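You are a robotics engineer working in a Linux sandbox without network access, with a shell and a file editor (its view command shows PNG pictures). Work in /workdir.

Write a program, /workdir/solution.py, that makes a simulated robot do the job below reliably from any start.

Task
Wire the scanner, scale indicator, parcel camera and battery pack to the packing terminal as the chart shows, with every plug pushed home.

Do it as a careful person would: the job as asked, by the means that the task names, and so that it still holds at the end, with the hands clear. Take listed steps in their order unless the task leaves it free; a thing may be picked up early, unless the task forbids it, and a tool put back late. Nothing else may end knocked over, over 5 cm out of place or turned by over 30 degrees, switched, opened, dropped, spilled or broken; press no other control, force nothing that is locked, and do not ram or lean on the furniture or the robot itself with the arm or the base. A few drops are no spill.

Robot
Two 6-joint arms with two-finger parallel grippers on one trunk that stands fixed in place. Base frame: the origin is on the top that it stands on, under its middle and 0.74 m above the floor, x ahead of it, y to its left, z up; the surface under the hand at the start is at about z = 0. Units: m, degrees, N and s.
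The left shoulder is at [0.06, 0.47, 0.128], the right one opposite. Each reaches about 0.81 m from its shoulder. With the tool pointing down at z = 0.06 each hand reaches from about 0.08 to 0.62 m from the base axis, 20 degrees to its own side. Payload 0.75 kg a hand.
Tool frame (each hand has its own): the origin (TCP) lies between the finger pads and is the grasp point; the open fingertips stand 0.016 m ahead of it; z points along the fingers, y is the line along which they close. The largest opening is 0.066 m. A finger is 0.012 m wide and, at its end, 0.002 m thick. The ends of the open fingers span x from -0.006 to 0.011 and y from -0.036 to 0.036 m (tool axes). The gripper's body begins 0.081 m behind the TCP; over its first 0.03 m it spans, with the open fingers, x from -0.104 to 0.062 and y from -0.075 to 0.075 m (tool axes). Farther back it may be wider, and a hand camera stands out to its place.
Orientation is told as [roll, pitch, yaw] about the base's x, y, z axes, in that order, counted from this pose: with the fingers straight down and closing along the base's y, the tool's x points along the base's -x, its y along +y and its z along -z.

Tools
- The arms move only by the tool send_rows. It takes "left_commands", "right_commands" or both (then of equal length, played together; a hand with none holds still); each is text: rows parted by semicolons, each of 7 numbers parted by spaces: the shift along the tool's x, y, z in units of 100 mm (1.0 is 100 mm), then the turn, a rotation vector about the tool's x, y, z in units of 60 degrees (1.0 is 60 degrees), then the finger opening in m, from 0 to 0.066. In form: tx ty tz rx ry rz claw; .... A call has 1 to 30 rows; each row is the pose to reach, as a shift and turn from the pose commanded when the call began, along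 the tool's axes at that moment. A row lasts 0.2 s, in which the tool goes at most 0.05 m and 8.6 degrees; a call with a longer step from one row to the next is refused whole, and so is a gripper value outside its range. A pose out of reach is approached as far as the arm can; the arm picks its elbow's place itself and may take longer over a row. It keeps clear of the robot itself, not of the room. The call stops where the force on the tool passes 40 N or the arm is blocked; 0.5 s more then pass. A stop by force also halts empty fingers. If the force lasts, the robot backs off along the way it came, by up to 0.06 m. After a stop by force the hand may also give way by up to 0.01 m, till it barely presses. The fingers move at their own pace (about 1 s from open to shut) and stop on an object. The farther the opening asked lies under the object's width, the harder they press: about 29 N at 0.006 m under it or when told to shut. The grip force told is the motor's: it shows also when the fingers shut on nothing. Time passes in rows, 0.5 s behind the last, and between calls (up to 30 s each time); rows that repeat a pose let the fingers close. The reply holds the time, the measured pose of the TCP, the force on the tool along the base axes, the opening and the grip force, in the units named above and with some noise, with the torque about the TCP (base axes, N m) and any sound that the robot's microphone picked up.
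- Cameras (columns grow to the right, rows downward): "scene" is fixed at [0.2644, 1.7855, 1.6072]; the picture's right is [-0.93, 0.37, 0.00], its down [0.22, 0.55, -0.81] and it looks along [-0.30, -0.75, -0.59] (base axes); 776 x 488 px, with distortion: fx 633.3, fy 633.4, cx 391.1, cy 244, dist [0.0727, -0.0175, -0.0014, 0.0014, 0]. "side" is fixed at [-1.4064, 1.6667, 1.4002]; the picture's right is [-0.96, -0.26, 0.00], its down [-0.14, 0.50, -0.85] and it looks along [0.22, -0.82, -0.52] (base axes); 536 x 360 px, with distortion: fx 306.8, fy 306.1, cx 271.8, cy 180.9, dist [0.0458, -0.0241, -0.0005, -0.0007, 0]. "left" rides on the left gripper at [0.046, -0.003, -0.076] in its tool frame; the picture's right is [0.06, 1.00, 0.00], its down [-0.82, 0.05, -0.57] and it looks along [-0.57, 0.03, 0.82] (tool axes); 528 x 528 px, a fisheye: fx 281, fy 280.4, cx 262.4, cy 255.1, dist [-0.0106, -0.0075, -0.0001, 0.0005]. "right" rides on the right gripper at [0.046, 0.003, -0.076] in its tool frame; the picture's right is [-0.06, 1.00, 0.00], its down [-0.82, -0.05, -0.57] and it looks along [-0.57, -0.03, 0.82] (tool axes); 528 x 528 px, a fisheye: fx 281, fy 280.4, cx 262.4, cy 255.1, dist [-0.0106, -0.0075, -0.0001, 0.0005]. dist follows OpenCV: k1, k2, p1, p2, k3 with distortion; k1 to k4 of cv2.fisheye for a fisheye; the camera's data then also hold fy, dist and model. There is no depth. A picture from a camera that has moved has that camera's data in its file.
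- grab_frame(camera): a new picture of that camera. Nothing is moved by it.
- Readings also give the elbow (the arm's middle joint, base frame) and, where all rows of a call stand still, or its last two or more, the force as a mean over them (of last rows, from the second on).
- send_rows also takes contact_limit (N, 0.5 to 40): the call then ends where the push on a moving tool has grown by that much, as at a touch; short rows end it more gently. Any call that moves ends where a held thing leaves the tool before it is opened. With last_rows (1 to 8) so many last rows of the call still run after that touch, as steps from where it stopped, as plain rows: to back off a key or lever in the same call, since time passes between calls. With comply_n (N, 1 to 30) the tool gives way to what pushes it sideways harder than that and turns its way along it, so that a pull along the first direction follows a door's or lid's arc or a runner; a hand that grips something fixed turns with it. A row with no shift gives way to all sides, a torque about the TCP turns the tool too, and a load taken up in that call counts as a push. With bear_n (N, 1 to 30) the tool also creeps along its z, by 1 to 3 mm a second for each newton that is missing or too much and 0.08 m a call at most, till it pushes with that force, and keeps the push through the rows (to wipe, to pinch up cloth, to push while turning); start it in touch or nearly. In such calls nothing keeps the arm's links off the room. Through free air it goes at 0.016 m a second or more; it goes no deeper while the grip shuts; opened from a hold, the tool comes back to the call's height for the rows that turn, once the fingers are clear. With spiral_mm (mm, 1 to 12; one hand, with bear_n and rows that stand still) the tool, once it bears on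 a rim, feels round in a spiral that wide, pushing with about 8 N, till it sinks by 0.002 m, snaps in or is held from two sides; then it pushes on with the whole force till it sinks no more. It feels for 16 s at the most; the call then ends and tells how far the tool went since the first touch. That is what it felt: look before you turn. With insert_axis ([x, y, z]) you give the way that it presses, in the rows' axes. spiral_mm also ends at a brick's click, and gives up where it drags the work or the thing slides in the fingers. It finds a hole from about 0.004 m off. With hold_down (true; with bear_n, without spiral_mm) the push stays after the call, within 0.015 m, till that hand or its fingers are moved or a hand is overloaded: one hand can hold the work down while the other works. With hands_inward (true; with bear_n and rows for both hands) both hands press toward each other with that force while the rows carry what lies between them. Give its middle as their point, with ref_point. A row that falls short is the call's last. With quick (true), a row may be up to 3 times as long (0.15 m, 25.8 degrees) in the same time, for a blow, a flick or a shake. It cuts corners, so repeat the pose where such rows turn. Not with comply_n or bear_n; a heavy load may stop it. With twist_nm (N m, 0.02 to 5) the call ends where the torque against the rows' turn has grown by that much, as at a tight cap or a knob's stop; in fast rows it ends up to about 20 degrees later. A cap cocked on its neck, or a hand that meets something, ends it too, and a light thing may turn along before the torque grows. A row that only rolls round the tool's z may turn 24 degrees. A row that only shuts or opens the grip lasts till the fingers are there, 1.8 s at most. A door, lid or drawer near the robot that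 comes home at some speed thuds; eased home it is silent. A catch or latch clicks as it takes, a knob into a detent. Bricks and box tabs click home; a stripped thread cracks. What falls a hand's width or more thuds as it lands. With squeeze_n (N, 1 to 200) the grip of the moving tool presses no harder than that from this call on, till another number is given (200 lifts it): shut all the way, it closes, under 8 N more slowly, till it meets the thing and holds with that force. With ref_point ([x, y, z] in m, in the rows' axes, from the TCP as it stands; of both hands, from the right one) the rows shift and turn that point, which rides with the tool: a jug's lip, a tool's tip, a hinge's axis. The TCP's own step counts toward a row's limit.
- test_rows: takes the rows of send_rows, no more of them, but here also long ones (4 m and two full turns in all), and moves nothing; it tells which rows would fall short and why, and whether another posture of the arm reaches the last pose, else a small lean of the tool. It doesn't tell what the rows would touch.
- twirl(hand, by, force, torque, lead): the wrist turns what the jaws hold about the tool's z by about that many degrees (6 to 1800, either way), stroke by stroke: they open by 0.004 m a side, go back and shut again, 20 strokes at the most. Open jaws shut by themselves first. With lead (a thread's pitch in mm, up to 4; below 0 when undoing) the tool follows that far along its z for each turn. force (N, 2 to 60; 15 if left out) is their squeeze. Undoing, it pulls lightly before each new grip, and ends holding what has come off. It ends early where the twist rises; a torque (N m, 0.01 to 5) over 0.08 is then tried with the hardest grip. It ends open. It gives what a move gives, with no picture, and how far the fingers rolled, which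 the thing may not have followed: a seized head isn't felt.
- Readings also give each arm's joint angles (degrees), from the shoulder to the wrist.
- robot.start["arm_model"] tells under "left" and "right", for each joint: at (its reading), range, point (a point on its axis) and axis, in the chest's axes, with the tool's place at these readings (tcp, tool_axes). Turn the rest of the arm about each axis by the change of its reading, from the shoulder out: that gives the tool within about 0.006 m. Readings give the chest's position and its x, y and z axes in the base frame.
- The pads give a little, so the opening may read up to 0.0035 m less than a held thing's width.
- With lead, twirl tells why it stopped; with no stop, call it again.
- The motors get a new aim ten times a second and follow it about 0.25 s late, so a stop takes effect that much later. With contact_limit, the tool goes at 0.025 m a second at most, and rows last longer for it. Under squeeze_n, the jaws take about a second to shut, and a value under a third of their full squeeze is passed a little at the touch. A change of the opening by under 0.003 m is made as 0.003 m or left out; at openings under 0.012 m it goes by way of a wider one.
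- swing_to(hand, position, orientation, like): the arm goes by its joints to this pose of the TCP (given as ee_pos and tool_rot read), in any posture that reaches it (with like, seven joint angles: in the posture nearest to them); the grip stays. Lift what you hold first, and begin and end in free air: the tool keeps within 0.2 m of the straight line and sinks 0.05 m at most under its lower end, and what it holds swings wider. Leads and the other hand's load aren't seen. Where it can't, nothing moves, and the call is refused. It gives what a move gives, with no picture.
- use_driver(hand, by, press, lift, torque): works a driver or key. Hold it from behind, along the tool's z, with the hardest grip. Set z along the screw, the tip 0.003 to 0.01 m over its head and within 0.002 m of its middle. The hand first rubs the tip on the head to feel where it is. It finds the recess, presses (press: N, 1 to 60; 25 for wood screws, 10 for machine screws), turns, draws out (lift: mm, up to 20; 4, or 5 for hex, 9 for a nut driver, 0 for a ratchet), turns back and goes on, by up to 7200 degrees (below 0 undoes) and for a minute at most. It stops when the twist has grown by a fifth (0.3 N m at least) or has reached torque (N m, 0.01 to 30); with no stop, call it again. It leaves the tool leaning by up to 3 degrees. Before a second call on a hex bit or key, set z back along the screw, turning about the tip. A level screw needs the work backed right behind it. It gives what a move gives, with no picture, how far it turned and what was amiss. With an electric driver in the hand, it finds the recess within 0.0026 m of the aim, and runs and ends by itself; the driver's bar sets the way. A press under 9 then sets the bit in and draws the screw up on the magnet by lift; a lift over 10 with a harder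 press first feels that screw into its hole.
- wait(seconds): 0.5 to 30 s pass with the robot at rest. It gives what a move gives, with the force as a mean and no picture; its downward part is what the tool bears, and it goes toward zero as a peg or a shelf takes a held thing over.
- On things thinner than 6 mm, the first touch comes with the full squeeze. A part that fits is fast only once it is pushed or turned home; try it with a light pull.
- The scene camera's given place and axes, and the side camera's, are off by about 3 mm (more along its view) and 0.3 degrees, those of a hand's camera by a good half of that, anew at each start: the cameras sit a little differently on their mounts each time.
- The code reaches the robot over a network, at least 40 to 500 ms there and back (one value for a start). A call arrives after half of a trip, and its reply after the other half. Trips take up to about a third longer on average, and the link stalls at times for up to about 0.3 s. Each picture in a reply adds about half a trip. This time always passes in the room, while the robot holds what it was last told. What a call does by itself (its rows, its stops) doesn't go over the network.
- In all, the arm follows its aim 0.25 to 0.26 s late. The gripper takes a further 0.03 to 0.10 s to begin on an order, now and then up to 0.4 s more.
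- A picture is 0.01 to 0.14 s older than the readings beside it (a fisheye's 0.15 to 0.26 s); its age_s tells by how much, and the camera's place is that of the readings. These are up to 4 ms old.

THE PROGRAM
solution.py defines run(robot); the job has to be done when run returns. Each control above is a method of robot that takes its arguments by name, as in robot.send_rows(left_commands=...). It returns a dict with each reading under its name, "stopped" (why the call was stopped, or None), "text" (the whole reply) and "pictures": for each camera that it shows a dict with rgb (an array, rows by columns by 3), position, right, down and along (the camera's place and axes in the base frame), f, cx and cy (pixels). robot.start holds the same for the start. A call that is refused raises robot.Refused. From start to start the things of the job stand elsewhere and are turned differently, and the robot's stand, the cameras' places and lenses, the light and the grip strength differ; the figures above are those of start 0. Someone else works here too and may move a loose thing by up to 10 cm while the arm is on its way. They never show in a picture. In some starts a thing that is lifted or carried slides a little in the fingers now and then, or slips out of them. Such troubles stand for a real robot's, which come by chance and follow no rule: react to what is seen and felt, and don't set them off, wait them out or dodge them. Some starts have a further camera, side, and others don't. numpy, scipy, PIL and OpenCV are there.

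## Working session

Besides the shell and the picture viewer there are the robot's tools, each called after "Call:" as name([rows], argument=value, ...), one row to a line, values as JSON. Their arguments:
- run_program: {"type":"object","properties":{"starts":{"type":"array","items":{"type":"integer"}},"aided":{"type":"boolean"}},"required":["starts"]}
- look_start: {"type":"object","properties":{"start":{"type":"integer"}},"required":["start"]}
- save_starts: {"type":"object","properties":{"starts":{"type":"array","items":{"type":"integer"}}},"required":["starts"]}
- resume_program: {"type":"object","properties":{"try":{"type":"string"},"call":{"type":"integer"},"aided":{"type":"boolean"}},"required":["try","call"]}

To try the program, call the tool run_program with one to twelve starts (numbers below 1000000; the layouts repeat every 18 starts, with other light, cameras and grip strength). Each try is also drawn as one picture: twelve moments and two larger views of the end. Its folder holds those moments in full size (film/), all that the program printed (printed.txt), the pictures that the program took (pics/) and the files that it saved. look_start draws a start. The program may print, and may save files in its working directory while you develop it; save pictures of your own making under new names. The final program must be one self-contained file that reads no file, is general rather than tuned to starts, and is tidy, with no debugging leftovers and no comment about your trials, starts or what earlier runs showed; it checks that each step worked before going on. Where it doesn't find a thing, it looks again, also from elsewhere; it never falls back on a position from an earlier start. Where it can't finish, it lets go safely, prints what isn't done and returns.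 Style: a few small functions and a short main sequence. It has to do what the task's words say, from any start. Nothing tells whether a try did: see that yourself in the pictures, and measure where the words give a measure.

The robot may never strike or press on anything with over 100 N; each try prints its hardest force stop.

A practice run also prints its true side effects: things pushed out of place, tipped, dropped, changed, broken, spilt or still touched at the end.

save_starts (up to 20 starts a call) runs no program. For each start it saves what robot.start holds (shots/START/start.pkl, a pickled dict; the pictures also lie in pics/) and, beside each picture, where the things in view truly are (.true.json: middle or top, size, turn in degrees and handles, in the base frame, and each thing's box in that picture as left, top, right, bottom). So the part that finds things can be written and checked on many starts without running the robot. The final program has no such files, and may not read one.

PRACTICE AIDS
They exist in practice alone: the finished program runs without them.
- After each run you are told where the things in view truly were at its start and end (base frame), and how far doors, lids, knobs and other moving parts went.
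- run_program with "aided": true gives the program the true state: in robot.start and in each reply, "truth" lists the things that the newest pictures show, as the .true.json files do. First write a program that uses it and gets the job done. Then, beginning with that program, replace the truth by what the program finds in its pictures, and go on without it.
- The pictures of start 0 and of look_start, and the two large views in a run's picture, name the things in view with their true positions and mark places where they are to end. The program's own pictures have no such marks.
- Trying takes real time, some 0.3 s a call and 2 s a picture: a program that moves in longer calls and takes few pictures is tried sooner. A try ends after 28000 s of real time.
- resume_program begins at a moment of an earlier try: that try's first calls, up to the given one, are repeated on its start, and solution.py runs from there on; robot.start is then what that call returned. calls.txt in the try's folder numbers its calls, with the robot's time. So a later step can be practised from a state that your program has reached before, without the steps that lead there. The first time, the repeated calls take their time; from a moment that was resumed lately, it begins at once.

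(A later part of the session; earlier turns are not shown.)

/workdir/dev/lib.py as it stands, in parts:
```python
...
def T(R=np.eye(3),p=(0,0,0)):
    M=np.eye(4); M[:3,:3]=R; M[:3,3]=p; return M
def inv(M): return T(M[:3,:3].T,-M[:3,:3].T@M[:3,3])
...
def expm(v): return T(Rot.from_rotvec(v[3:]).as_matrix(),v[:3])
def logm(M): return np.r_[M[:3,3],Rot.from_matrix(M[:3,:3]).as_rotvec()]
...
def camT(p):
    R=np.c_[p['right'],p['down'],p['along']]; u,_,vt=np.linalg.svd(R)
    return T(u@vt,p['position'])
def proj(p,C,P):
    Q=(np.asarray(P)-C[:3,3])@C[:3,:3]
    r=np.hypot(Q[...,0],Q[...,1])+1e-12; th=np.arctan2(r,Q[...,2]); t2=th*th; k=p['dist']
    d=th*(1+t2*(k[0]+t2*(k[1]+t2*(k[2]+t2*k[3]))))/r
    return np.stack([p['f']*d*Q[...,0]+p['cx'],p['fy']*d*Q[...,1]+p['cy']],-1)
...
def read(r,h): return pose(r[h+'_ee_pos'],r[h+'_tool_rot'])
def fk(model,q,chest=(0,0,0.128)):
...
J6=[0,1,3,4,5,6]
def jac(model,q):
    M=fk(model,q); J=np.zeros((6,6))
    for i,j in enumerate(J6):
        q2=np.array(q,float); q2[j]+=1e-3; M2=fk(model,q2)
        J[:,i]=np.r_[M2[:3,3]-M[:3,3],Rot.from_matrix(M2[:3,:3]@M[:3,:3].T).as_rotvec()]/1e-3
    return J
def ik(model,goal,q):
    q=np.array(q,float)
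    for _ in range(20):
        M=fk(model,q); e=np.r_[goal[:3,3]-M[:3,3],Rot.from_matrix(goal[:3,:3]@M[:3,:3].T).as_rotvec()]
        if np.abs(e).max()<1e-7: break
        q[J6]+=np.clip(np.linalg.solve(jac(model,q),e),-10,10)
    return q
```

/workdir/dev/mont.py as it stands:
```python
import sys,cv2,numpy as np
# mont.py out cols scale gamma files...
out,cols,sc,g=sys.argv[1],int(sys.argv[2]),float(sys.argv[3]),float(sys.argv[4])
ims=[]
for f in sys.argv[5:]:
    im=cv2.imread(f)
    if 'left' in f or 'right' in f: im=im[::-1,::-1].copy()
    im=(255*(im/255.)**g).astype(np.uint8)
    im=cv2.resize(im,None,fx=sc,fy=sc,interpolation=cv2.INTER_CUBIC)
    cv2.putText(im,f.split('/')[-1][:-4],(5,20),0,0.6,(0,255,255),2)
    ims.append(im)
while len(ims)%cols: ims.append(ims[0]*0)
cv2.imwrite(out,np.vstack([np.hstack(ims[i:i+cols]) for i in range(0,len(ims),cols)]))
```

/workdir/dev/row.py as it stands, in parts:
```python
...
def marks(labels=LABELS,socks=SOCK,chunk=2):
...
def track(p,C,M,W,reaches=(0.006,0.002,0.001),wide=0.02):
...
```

```bash
cd /workdir; cat > dev/a5.py <<'E'
import sys; sys.path.insert(0,'dev')
from row import *
np.set_printoptions(precision=2,suppress=True,linewidth=220,sign=' ')
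D,labels,socks=pickle.load(open('dev/ba2.pkl','rb')); M=marks(labels,socks); W=marks(labels,chunk=0)
L=pickle.load(open('runs/004_start0/log.pkl','rb')); AM=L[0][2]['arm_model']; h='left'
ROW=T(p=[.4154,.0728,.0])
off=np.array([-0.59,-0.27,0,0.42,1.12,2.11,-0.96])
for i,(n,k,r) in enumerate(L):
    if n=='grab_frame' and k['tag'] in('step','dither'):
        p=r['pictures'][h]; rr=L[i-1][2]; m=read(rr,h); X=inv(m)@camT(p)
        qm=ik(AM[h],m,rr[h+'_joint angles']); qc=ik(AM[h],k['cmd'][h],qm)
        C,ms,e=track(p,inv(ROW)@fk(AM[h],qm+off)@X,M,W,wide=0)
        qt=ik(AM[h],ROW@C@inv(X),qm)
        print(i,k['tag'][0],len(ms),'q',qm[J6],'lag',(qm-qc)[J6],'true-read',(qt-qm)[J6])
E
python3 dev/a5.py
```

```text
5 s 22 q [ 65.76  21.55  99.06 -40.6   52.63  89.  ] lag [-0.23  0.14  1.27  0.2  -0.36 -0.15] true-read [-0.94 -0.68  1.22  0.92  1.67 -1.37]
7 s 22 q [ 65.96  21.55  99.01 -40.58  52.93  89.21] lag [-0.23  0.35  1.02  0.03 -0.25 -0.14] true-read [-1.08 -0.65  1.07  1.1   1.33 -1.59]
9 s 21 q [ 66.19  21.55  99.04 -40.59  53.09  89.5 ] lag [-0.2   0.54  0.85 -0.18 -0.29 -0.05] true-read [-0.91 -0.64  1.2   0.88  1.66 -1.33]
11 s 20 q [ 66.33  21.56  99.01 -39.94  53.57  89.62] lag [-0.26  0.75  0.62  0.26 -0.01 -0.13] true-read [-0.93 -0.67  1.15  0.96  1.66 -1.54]
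13 s 20 q [ 66.61  21.58  98.95 -39.8   53.84  89.59] lag [-0.18  0.98  0.36  0.2   0.06 -0.36] true-read [-0.84 -0.65  1.26  0.76  1.65 -1.17]
15 s 20 q [ 66.88  21.56  99.07 -39.84  53.87  89.97] lag [-0.11  1.15  0.29 -0.03 -0.11 -0.18] true-read [-0.88 -0.64  1.17  0.78  1.66 -1.24]
17 s 19 q [ 67.07  21.56  99.26 -39.67  54.33  90.29] lag [-0.12  1.35  0.28 -0.06  0.15 -0.06] true-read [-0.88 -0.66  1.17  0.91  1.67 -1.39]
19 s 18 q [ 67.14  21.55  99.47 -39.25  54.33  90.36] lag [-0.25  1.54  0.28  0.15 -0.05 -0.19] true-read [-0.91 -0.66  1.14  0.96  1.7  -1.46]
21 s 17 q [ 67.27  21.41  99.7  -39.17  54.32  90.3 ] lag [-0.32  1.6   0.31  0.03 -0.26 -0.45] true-read [-0.92 -0.58  1.05  1.01  1.7  -1.45]
23 s 15 q [ 67.66  21.31  99.88 -39.17  54.69  91.17] lag [-0.13  1.71  0.3  -0.16 -0.09  0.22] true-read [-0.96 -0.63  1.16  1.02  1.57 -1.63]
25 s 15 q [ 67.75  21.21 100.01 -38.67  54.82  91.3 ] lag [-0.24  1.81  0.22  0.13 -0.16  0.15] true-read [-0.88 -0.66  1.23  0.89  1.68 -1.37]
27 s 16 q [ 67.98  20.95 100.11 -38.6   54.96  91.19] lag [-0.21  1.74  0.12  0.01 -0.22 -0.16] true-read [-0.88 -0.7   1.31  0.75  1.58 -1.18]
29 s 17 q [ 68.29  20.72 100.37 -38.6   55.05  91.39] lag [-0.1   1.72  0.18 -0.2  -0.33 -0.16] true-read [-0.95 -0.61  1.17  1.04  1.64 -1.52]
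31 s 15 q [ 68.27  20.51 100.5  -38.06  55.26  91.43] lag [-0.32  1.7   0.11  0.15 -0.32 -0.32] true-read [-0.83 -0.69  1.32  0.7   1.6  -1.22]
33 s 14 q [ 68.36  20.47 100.62 -38.09  55.29  91.66] lag [-0.03  1.47  0.44  0.32 -0.09  0.11] true-read [-0.71 -0.66  1.41  0.51  1.6  -0.88]
35 s 14 q [ 68.33  20.41 100.65 -38.09  55.19  91.44] lag [ 0.14  1.21  0.67  0.52  0.01  0.09] true-read [-0.82 -0.69  1.29  0.82  1.66 -1.24]
37 s 15 q [ 68.23  20.46 100.57 -38.2   55.12  91.33] lag [ 0.24  1.06  0.78  0.6   0.13  0.18] true-read [-0.65 -0.62  1.45  0.33  1.53 -0.66]
39 s 17 q [ 68.1   20.52 100.43 -38.93  54.71  91.27] lag [ 0.31  0.92  0.85  0.08 -0.07  0.32] true-read [-0.8  -0.64  1.24  0.83  1.65 -1.21]
41 s 16 q [ 67.83  20.43 100.35 -38.86  54.56  91.18] lag [ 0.24  0.63  0.97  0.34 -0.02  0.43] true-read [-0.77 -0.64  1.31  0.75  1.64 -1.18]
43 s 19 q [ 67.76  20.46 100.09 -39.38  54.5   91.14] lag [ 0.37  0.46  0.9   0.02  0.12  0.59] true-read [-0.92 -0.68  1.16  1.21  1.71 -1.51]
45 s 20 q [ 67.5   20.64  99.79 -39.34  54.45  90.84] lag [ 0.31  0.44  0.81  0.27  0.26  0.49] true-read [-0.84 -0.7   1.22  0.94  1.72 -1.36]
47 s 21 q [ 67.25  20.83  99.6  -39.35  54.3   90.3 ] lag [ 0.26  0.43  0.81  0.45  0.32  0.15] true-read [-0.82 -0.71  1.26  0.88  1.76 -1.28]
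49 s 21 q [ 67.07  21.12  99.27 -39.46  54.28  90.11] lag [ 0.28  0.51  0.68  0.54  0.5   0.16] true-read [-0.85 -0.71  1.32  0.82  1.63 -1.25]
51 s 21 q [ 66.89  21.15  99.24 -40.1   53.51  90.09] lag [ 0.3   0.35  0.86  0.11 -0.07  0.34] true-read [-0.86 -0.69  1.2   1.03  1.66 -1.35]
53 s 21 q [ 66.71  21.41  99.06 -40.14  53.39  89.93] lag [ 0.32  0.4   0.88  0.27  0.01  0.38] true-read [-0.82 -0.73  1.28  0.88  1.68 -1.3 ]
55 s 21 q [ 66.41  21.58  98.83 -40.25  53.35  89.38] lag [ 0.22  0.37  0.85  0.36  0.17  0.03] true-read [-0.8  -0.66  1.24  0.9   1.71 -1.25]
57 s 21 q [ 66.17  21.86  98.48 -40.22  53.27  89.13] lag [ 0.18  0.45  0.7   0.59  0.29 -0.02] true-read [-0.87 -0.66  1.15  1.06  1.72 -1.49]
59 s 22 q [ 66.13  22.    98.44 -40.9   52.88  89.16] lag [ 0.34  0.4   0.86  0.1   0.1   0.21] true-read [-0.85 -0.66  1.15  1.04  1.72 -1.44]
61 s 23 q [ 65.81  22.07  98.44 -40.93  52.66  89.11] lag [ 0.22  0.26  1.06  0.27  0.08  0.36] true-read [-0.86 -0.65  1.19  0.9   1.69 -1.33]
63 s 22 q [ 65.55  22.37  97.99 -40.87  52.61  88.45] lag [ 0.16  0.37  0.8   0.54  0.22 -0.1 ] true-read [-0.78 -0.65  1.3   0.68  1.66 -1.05]
65 s 21 q [ 65.33  22.61  97.7  -40.85  52.46  88.15] lag [ 0.14  0.41  0.71  0.76  0.28 -0.2 ] true-read [-0.8  -0.68  1.28  0.77  1.65 -1.17]
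67 s 20 q [ 65.28  22.88  97.59 -41.44  52.18  88.24] lag [ 0.29  0.47  0.81  0.37  0.19  0.09] true-read [-0.82 -0.61  1.15  0.9   1.73 -1.32]
69 s 19 q [ 65.1   23.07  97.25 -41.36  52.14  88.03] lag [ 0.31  0.46  0.66  0.65  0.36  0.08] true-read [-0.73 -0.64  1.37  0.51  1.63 -0.89]
71 s 20 q [ 65.05  23.21  97.17 -41.89  51.82  88.04] lag [ 0.46  0.41  0.78  0.31  0.24  0.29] true-read [-0.82 -0.65  1.24  0.82  1.67 -1.17]
73 s 20 q [ 65.06  23.29  97.06 -42.13  51.69  88.11] lag [ 0.28  0.68  0.48 -0.13 -0.09  0.16] true-read [-0.85 -0.61  1.22  0.77  1.65 -1.18]
75 s 20 q [ 65.06  23.27  97.11 -41.5   51.71  88.05] lag [ 0.07  0.86  0.33  0.3  -0.27 -0.1 ] true-read [-0.81 -0.61  1.28  0.62  1.63 -1.05]
77 s 19 q [ 65.06  23.29  97.26 -41.48  51.89  88.12] lag [-0.13  1.08  0.28  0.13 -0.29 -0.23] true-read [-0.83 -0.66  1.32  0.61  1.57 -1.04]
79 s 17 q [ 65.16  23.28  97.54 -41.49  52.02  88.59] lag [-0.23  1.28  0.35 -0.09 -0.36  0.04] true-read [-0.72 -0.62  1.54  0.17  1.44 -0.59]
81 s 17 q [ 65.29  23.28  97.49 -41.09  52.34  88.42] lag [-0.3   1.47  0.1   0.12 -0.24 -0.33] true-read [-0.78 -0.61  1.29  0.56  1.61 -0.97]
83 s 18 q [ 65.52  23.21  97.78 -40.96  52.65  88.56] lag [-0.27  1.61  0.19  0.04 -0.14 -0.39] true-read [-0.84 -0.64  1.35  0.49  1.48 -0.95]
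85 s 18 q [ 65.77  23.08  98.13 -40.94  52.73  89.03] lag [-0.22  1.68  0.35 -0.13 -0.25 -0.12] true-read [-0.82 -0.6   1.34  0.46  1.56 -0.9 ]
87 s 21 q [ 66.07  22.98  98.13 -40.74  52.94  89.18] lag [-0.12  1.77  0.14 -0.14 -0.24 -0.17] true-read [-0.92 -0.58  1.23  0.74  1.58 -1.21]
89 s 20 q [ 66.14  22.82  98.29 -40.23  53.26  89.34] lag [-0.25  1.81  0.1   0.18 -0.12 -0.21] true-read [-0.93 -0.61  1.3   0.67  1.47 -1.19]
91 s 19 q [ 66.36  22.43  98.69 -40.1   53.33  89.53] lag [-0.23  1.62  0.3   0.1  -0.25 -0.22] true-read [-0.89 -0.63  1.17  0.87  1.69 -1.33]
93 s 20 q [ 66.55  22.36  98.87 -40.15  53.35  89.77] lag [-0.24  1.76  0.28 -0.14 -0.43 -0.18] true-read [-0.8  -0.64  1.29  0.69  1.64 -1.08]
95 s 18 q [ 66.62  22.05  99.1  -39.47  53.72  89.79] lag [-0.37  1.65  0.31  0.33 -0.26 -0.36] true-read [-0.95 -0.67  1.24  0.95  1.59 -1.45]
97 s 18 q [ 66.93  21.83  99.27 -39.44  53.93  90.  ] lag [-0.26  1.62  0.28  0.17 -0.25 -0.35] true-read [-0.89 -0.63  1.09  1.02  1.73 -1.47]
99 s 16 q [ 67.25  21.74  99.47 -39.47  54.03  90.35] lag [-0.14  1.73  0.28 -0.07 -0.35 -0.2 ] true-read [-0.96 -0.68  1.09  1.16  1.73 -1.66]
102 d 21 q [ 65.9   22.66  98.21 -40.87  52.74  89.16] lag [ 0.11  1.05  0.62  0.14 -0.04  0.21] true-read [-0.88 -0.64  1.15  0.94  1.69 -1.37]
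105 d 18 q [ 65.64  22.83  98.38 -40.94  52.86  88.93] lag [-0.15  1.22  0.8   0.06  0.08 -0.02] true-read [-0.81 -0.65  1.25  0.78  1.66 -1.19]
108 d 20 q [ 65.82  22.66  98.11 -40.82  52.7   88.94] lag [ 0.03  1.06  0.52  0.18 -0.08 -0.01] true-read [-0.9  -0.64  1.18  0.97  1.68 -1.41]
111 d 21 q [ 65.93  22.39  98.05 -40.65  52.89  88.99] lag [ 0.14  0.79  0.46  0.36  0.11  0.04] true-read [-0.8  -0.62  1.26  0.67  1.64 -1.09]
114 d 20 q [ 65.74  22.55  98.22 -40.82  52.57  89.04] lag [-0.05  0.95  0.64  0.18 -0.21  0.09] true-read [-0.82 -0.59  1.27  0.65  1.59 -1.08]
117 d 20 q [ 65.88  22.54  98.24 -40.95  52.48  88.99] lag [ 0.09  0.94  0.65  0.05 -0.3   0.04] true-read [-0.78 -0.63  1.32  0.57  1.62 -0.97]
120 d 22 q [ 65.75  22.39  98.12 -40.68  52.85  89.07] lag [-0.04  0.78  0.53  0.32  0.07  0.12] true-read [-0.8  -0.65  1.37  0.55  1.57 -0.98]
123 d 21 q [ 65.76  22.48  98.16 -40.76  52.82  88.87] lag [-0.03  0.88  0.58  0.24  0.04 -0.08] true-read [-0.8  -0.63  1.27  0.61  1.62 -1.04]
```

```bash
cd /workdir; P=runs/004_start0/pics; F=$(ls $P/*_left.png | tail -12; ls $P/*_right.png | tail -12); set -- $F; python3 dev/mont.py view/a.png 4 0.95 0.75 $1 $2 $3 $5 $6 $7 $9 ${10} ${11} ${13} ${14} ${15}
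```

```text
(no output)
```

View /workdir/view/a.png

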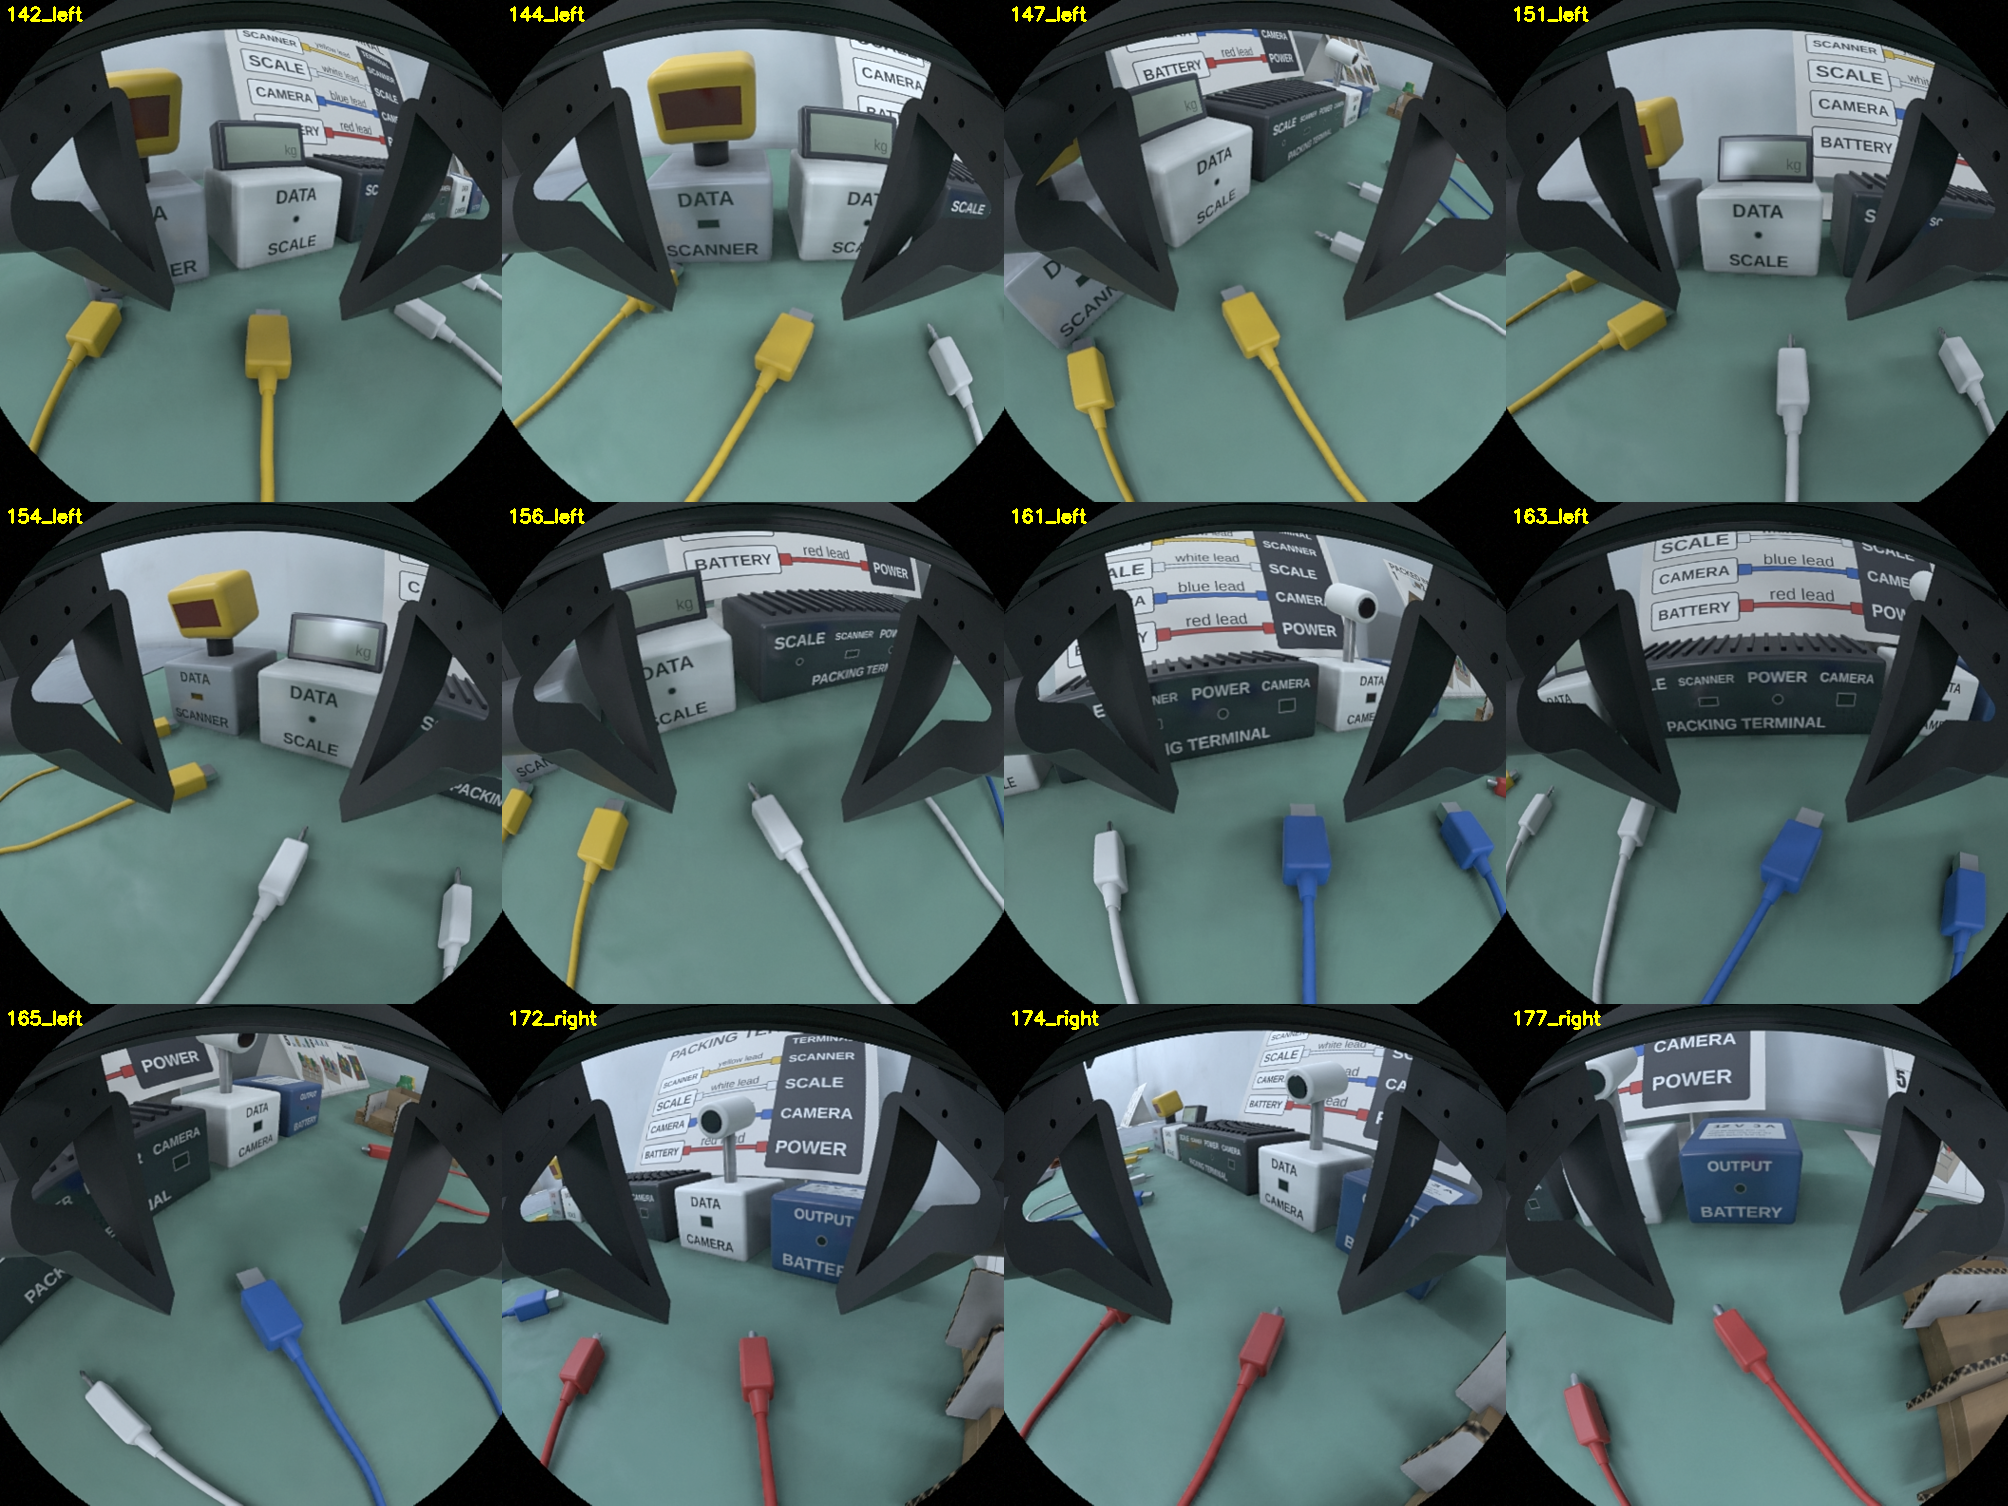

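```bash
cd /workdir; cat > dev/sag.py <<'E'
import sys; sys.path.insert(0,'dev')
from lib import *
np.set_printoptions(precision=2,suppress=True,linewidth=220,sign=' ')
rows={'left':[],'right':[]}
for f,end in (('runs/003_start0/log.pkl',70),('runs/004_start0/log.pkl',999)):
    L=pickle.load(open(f,'rb')); AM=L[0][2]['arm_model']; prev={}
    for i,(n,k,r) in enumerate(L[:end]):
        if n in('send_rows','swing_to'):
            h=k.get('hand') or ('left' if 'left_commands' in k else 'right')
            c=k['cmd'][h]; m=read(r,h); q=np.array(r[h+'_joint angles'])
            qm=ik(AM[h],m,q); qc=ik(AM[h],c,q)
            if h in prev and k['tag'] not in('step','dither'):
                mid=ik(AM[h],prev[h]@expm(logm(inv(prev[h])@c)*.85),q) if n=='send_rows' else ik(AM[h],prev[h],q)
                J=jac(AM[h],qm)*180/np.pi
                # lever of a weight at the hand (9 cm behind TCP)
                back=-0.12*m[:3,2]; lev=J[2]+np.cross(J[3:].T,back)[:,2]
                rows[h].append((qm-qc,qc-mid,lev))
            prev[h]=c
for h in rows:
    for k,j in enumerate(J6):
        A=np.array([[r[2][k],np.sign(r[1][j]),abs(r[2][k])*np.sign(r[1][j]),r[0][j]] for r in rows[h] if abs(r[1][j])>.3])
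        x=np.linalg.lstsq(A[:,:2],A[:,3],rcond=None)[0]; y=np.linalg.lstsq(A[:,:3],A[:,3],rcond=None)[0]
        print(h,k+1,len(A),x,np.std(A[:,:2]@x-A[:,3]).round(2),y,np.std(A[:,:3]@y-A[:,3]).round(2),A[:,0].min().round(2),A[:,0].max().round(2))
E
python3 dev/sag.py
cat > dev/tips.py <<'E'
import sys; sys.path.insert(0,'dev')
from lib import *
tiles=[]
for h in ('left','right'):
  for s in (0,1,6,13):
    st=pickle.load(open(f'shots/{s}/start.pkl','rb')); p=st['pictures'][h]
    im=p['rgb'][170:260,140:400]; im=(255*(im/255.)**.6).astype(np.uint8); im=cv2.resize(im,None,fx=3.5,fy=3.5,interpolation=cv2.INTER_CUBIC)
    C=inv(read(st,h))@camT(p)
    for P in [(x,y,.016) for x in(-.006,.011) for y in (-.036,-.033,.033,.036)]:
        u=(proj(p,C,np.array(P))-[140,170]+.5)*3.5-.5; cv2.circle(im,tuple(u.round().astype(int)),2,(255,0,0),-1)
    tiles.append(im)
cv2.imwrite('view/a.png',np.hstack([np.vstack(tiles[:4]),np.vstack(tiles[4:])])[...,::-1])
E
python3 dev/tips.py
```

```text
left 1 23 [ 1.47e+10 -2.41e-01] 0.13 [ 1.43e+10 -2.39e-01 -3.53e+09] 0.13 -0.0 0.0
left 2 33 [-2.29 -0.59] 0.34 [-2.33 -0.4  -0.5 ] 0.33 -0.56 -0.26
left 3 33 [-1.92 -0.49] 0.34 [-1.9  -0.15 -1.27] 0.34 -0.31 -0.23
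left 4 33 [-10.11  -0.3 ] 0.25 [-10.98  -0.46   7.17] 0.24 -0.05 0.01
left 5 34 [-4.   -0.11] 0.25 [-4.07 -0.12  0.41] 0.25 -0.04 0.02
left 6 32 [11011.63    -0.43] 0.29 [13459.57    -0.45  8134.83] 0.29 -0.0 0.0
right 1 20 [-6.41e+10 -2.75e-01] 0.16 [ 1.28e+09 -2.90e-01  7.72e+10] 0.16 -0.0 0.0
right 2 25 [-2.54 -0.7 ] 0.13 [-2.54 -0.31 -0.9 ] 0.11 -0.58 -0.32
right 3 25 [-1.52 -0.51] 0.29 [-1.62 -3.1   9.62] 0.24 -0.31 -0.24
right 4 27 [-5.16 -0.31] 0.27 [-5.3  -0.32  0.7 ] 0.27 -0.05 0.01
right 5 27 [-12.04  -0.22] 0.2 [-10.98  -0.13  -8.49] 0.19 -0.03 0.02
right 6 27 [113.98  -0.38] 0.34 [  158.13    -0.34 -1856.35] 0.34 -0.0 0.0
```

View /workdir/view/a.png

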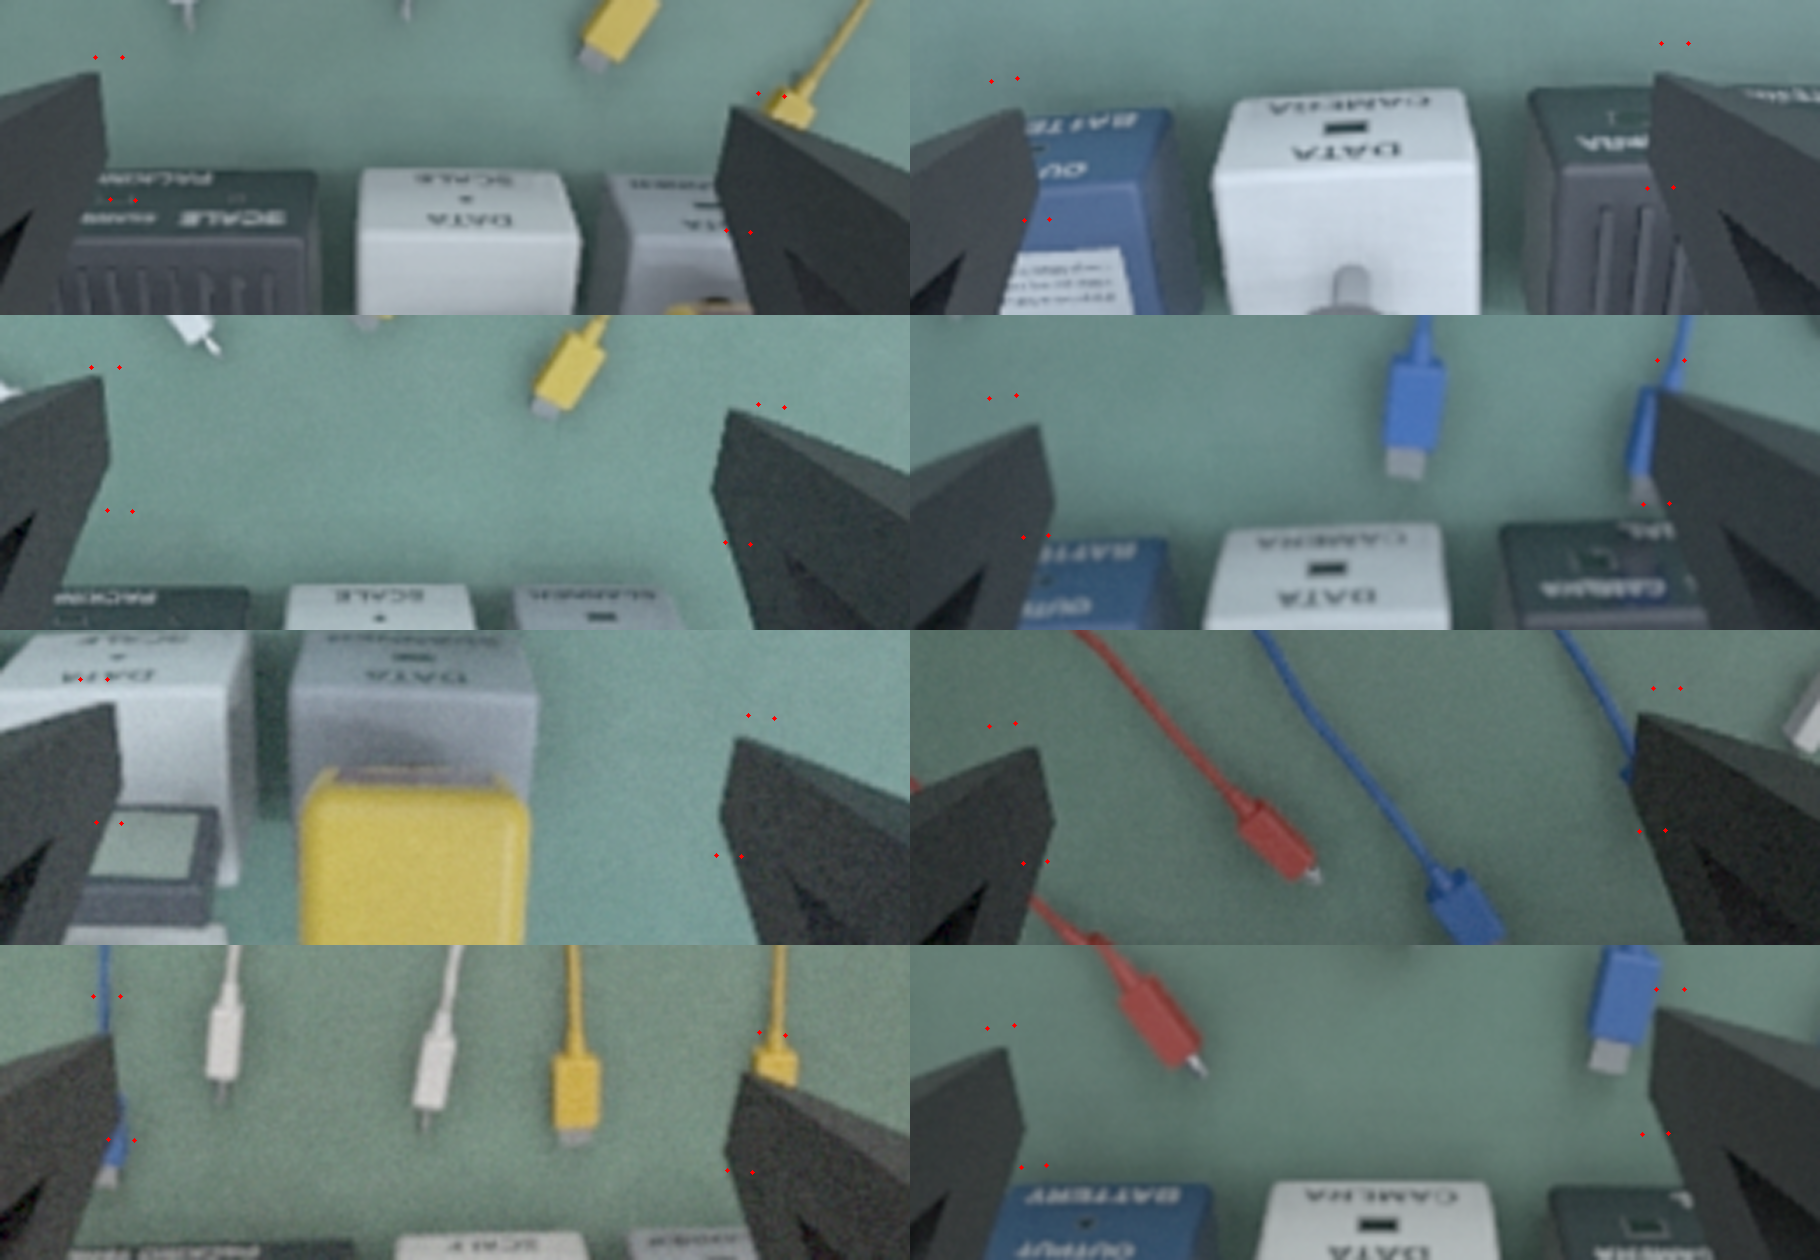

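```bash
cd /workdir; cat > dev/tips2.py <<'E'
import sys; sys.path.insert(0,'dev')
from lib import *
np.set_printoptions(precision=2,suppress=True,linewidth=220,sign=' ')
for h in ('left','right'):
  A=[];B=[]
  for s in range(18):
    st=pickle.load(open(f'shots/{s}/start.pkl','rb')); p=st['pictures'][h]
    C=inv(read(st,h))@camT(p); g=cv2.GaussianBlur(p['rgb'].astype(np.float32),(0,0),.8)
    out=[]
    for sl,sg in ((np.s_[180:215,150:190],1),(np.s_[180:215,335:375],-1)):
        b=cv2.resize(g[sl].max(2),None,fx=4,fy=4); m=b<(np.percentile(b,5)+np.percentile(b,70))/2
        n,lab=cv2.connectedComponents(m.astype(np.uint8)); m=lab==lab[-8,8 if sg>0 else -8]
        P=np.argwhere(m)[:,::-1]; k=np.argmax(P@[sg*.6,-.8]); out+=list((P[k]+.5)/4-.5+[sl[1].start,sl[0].start])
    if s==0: C0=C
    A.append(np.r_[C[:3,3]*1000,np.degrees(Rot.from_matrix(C[:3,:3]@C0[:3,:3].T).as_rotvec())]); B.append(out)
    print(h,s,A[-1],np.array(out),st[h+'_width'])
  print(np.mean(A,0),np.std(A,0),np.median(B,0))
E
python3 dev/tips2.py
```

```text
left 0 [ 47.08  -3.38 -76.17   0.     0.     0.  ] [ 167.12  190.62  349.12  199.88] 0.0659
left 1 [ 46.65  -3.19 -75.82  -0.01  -0.1   -0.04] [ 168.12  187.38  347.88  196.88] 0.0659
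left 2 [ 47.35  -2.76 -75.71   0.02  -0.2   -0.03] [ 174.12  189.88  352.38  200.38] 0.0661
left 3 [ 46.59  -2.09 -76.31  -0.13  -0.07  -0.13] [ 175.38  189.38  356.12  200.12] 0.0659
left 4 [ 46.82  -2.73 -75.87  -0.05  -0.01  -0.09] [ 175.38  184.88  355.12  195.62] 0.0661
left 5 [ 47.06  -2.94 -75.72   0.02   0.04  -0.04] [ 172.62  188.38  354.88  199.62] 0.0659
left 6 [ 46.36  -2.15 -75.74  -0.07  -0.12  -0.15] [ 171.62  190.88  350.12  200.62] 0.0659
left 7 [ 46.79  -2.3  -76.01  -0.14  -0.15   0.01] [ 169.88  189.62  354.62  200.12] 0.0659
left 8 [ 47.39  -2.65 -75.9   -0.07  -0.02  -0.13] [ 170.88  189.12  354.88  199.88] 0.0659
left 9 [ 47.03  -1.83 -76.    -0.2   -0.07  -0.06] [ 169.88  193.12  347.38  203.12] 0.066
left 10 [ 45.97  -2.54 -76.09  -0.11  -0.04  -0.03] [ 168.62  190.38  354.12  201.12] 0.066
left 11 [ 46.52  -3.33 -76.15  -0.17  -0.1   -0.11] [ 174.38  189.12  355.12  200.12] 0.066
left 12 [ 46.03  -3.42 -76.2   -0.08  -0.1   -0.01] [ 175.88  190.38  355.62  201.38] 0.0659
left 13 [ 46.55  -3.6  -75.92  -0.13  -0.14  -0.05] [ 170.88  194.38  353.88  202.12] 0.066
left 14 [ 46.75  -3.06 -76.19  -0.16   0.02  -0.01] [ 170.12  186.88  349.88  197.88] 0.0661
left 15 [ 45.85  -2.46 -75.92  -0.17   0.01  -0.04] [ 170.12  192.62  354.12  202.88] 0.0661
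left 16 [ 47.02  -3.19 -75.83  -0.12  -0.01   0.02] [ 179.12  179.62  352.62  200.62] 0.0659
left 17 [ 47.46  -2.62 -76.17  -0.14  -0.11  -0.08] [ 169.12  189.88  351.88  200.38] 0.066
[ 46.74  -2.79 -75.98  -0.1   -0.07  -0.05] [ 0.46  0.49  0.18  0.07  0.06  0.05] [ 170.88  189.75  354.    200.25]
right 0 [ 45.33   2.46 -75.64   0.     0.     0.  ] [ 171.38  200.88  334.62  194.12] 0.0659
right 1 [ 45.87   2.76 -75.86  -0.01  -0.13  -0.03] [ 175.88  201.12  353.62  191.38] 0.0659
right 2 [ 45.74   1.96 -75.62  -0.01  -0.15  -0.04] [ 175.12  200.38  355.62  189.88] 0.0661
right 3 [ 46.93   2.06 -75.5   -0.01  -0.02  -0.08] [ 168.88  205.12  364.88  179.62] 0.0659
right 4 [ 46.15   2.06 -75.51   0.01  -0.05   0.01] [ 170.38  202.62  349.12  191.62] 0.0661
right 5 [ 45.57   2.47 -75.7    0.03   0.08  -0.03] [ 171.88  200.38  354.12  190.12] 0.0659
right 6 [ 47.26   3.02 -75.79  -0.03  -0.11  -0.04] [ 175.62  203.38  348.12  193.38] 0.0659
right 7 [ 46.9    2.04 -75.49  -0.08  -0.12   0.02] [ 168.88  201.88  353.38  192.62] 0.0659
right 8 [ 46.06   1.81 -75.83  -0.03  -0.02   0.02] [ 169.88  197.62  353.88  187.12] 0.0659
right 9 [ 47.35   1.76 -75.5   -0.14  -0.04  -0.05] [ 168.88  197.38  350.88  186.62] 0.066
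right 10 [ 46.77   2.99 -75.92   0.02  -0.04   0.01] [ 173.62  204.12  355.12  194.12] 0.066
right 11 [ 45.93   2.57 -76.02  -0.09  -0.11  -0.06] [ 167.88  204.62  349.38  194.12] 0.066
right 12 [ 45.55   3.64 -75.71   0.02  -0.11   0.03] [ 174.12  196.38  350.62  193.88] 0.0659
right 13 [ 45.63   2.76 -75.74  -0.09  -0.04  -0.04] [ 166.62  199.12  353.38  187.38] 0.066
right 14 [ 46.34   2.09 -75.65  -0.05  -0.03  -0.02] [ 175.12  198.88  352.88  189.12] 0.0661
right 15 [ 47.02   3.59 -75.57  -0.12   0.1    0.06] [ 164.88  197.62  352.88  187.12] 0.0661
right 16 [ 45.59   2.34 -75.51  -0.03  -0.06  -0.03] [ 171.12  198.12  352.88  187.62] 0.0659
right 17 [ 46.46   1.69 -75.83  -0.05  -0.04  -0.04] [ 167.62  197.12  352.88  185.62] 0.066
[ 46.25   2.45 -75.69  -0.04  -0.05  -0.02] [ 0.63  0.57  0.16  0.05  0.07  0.03] [ 170.75  200.38  352.88  190.  ]
```

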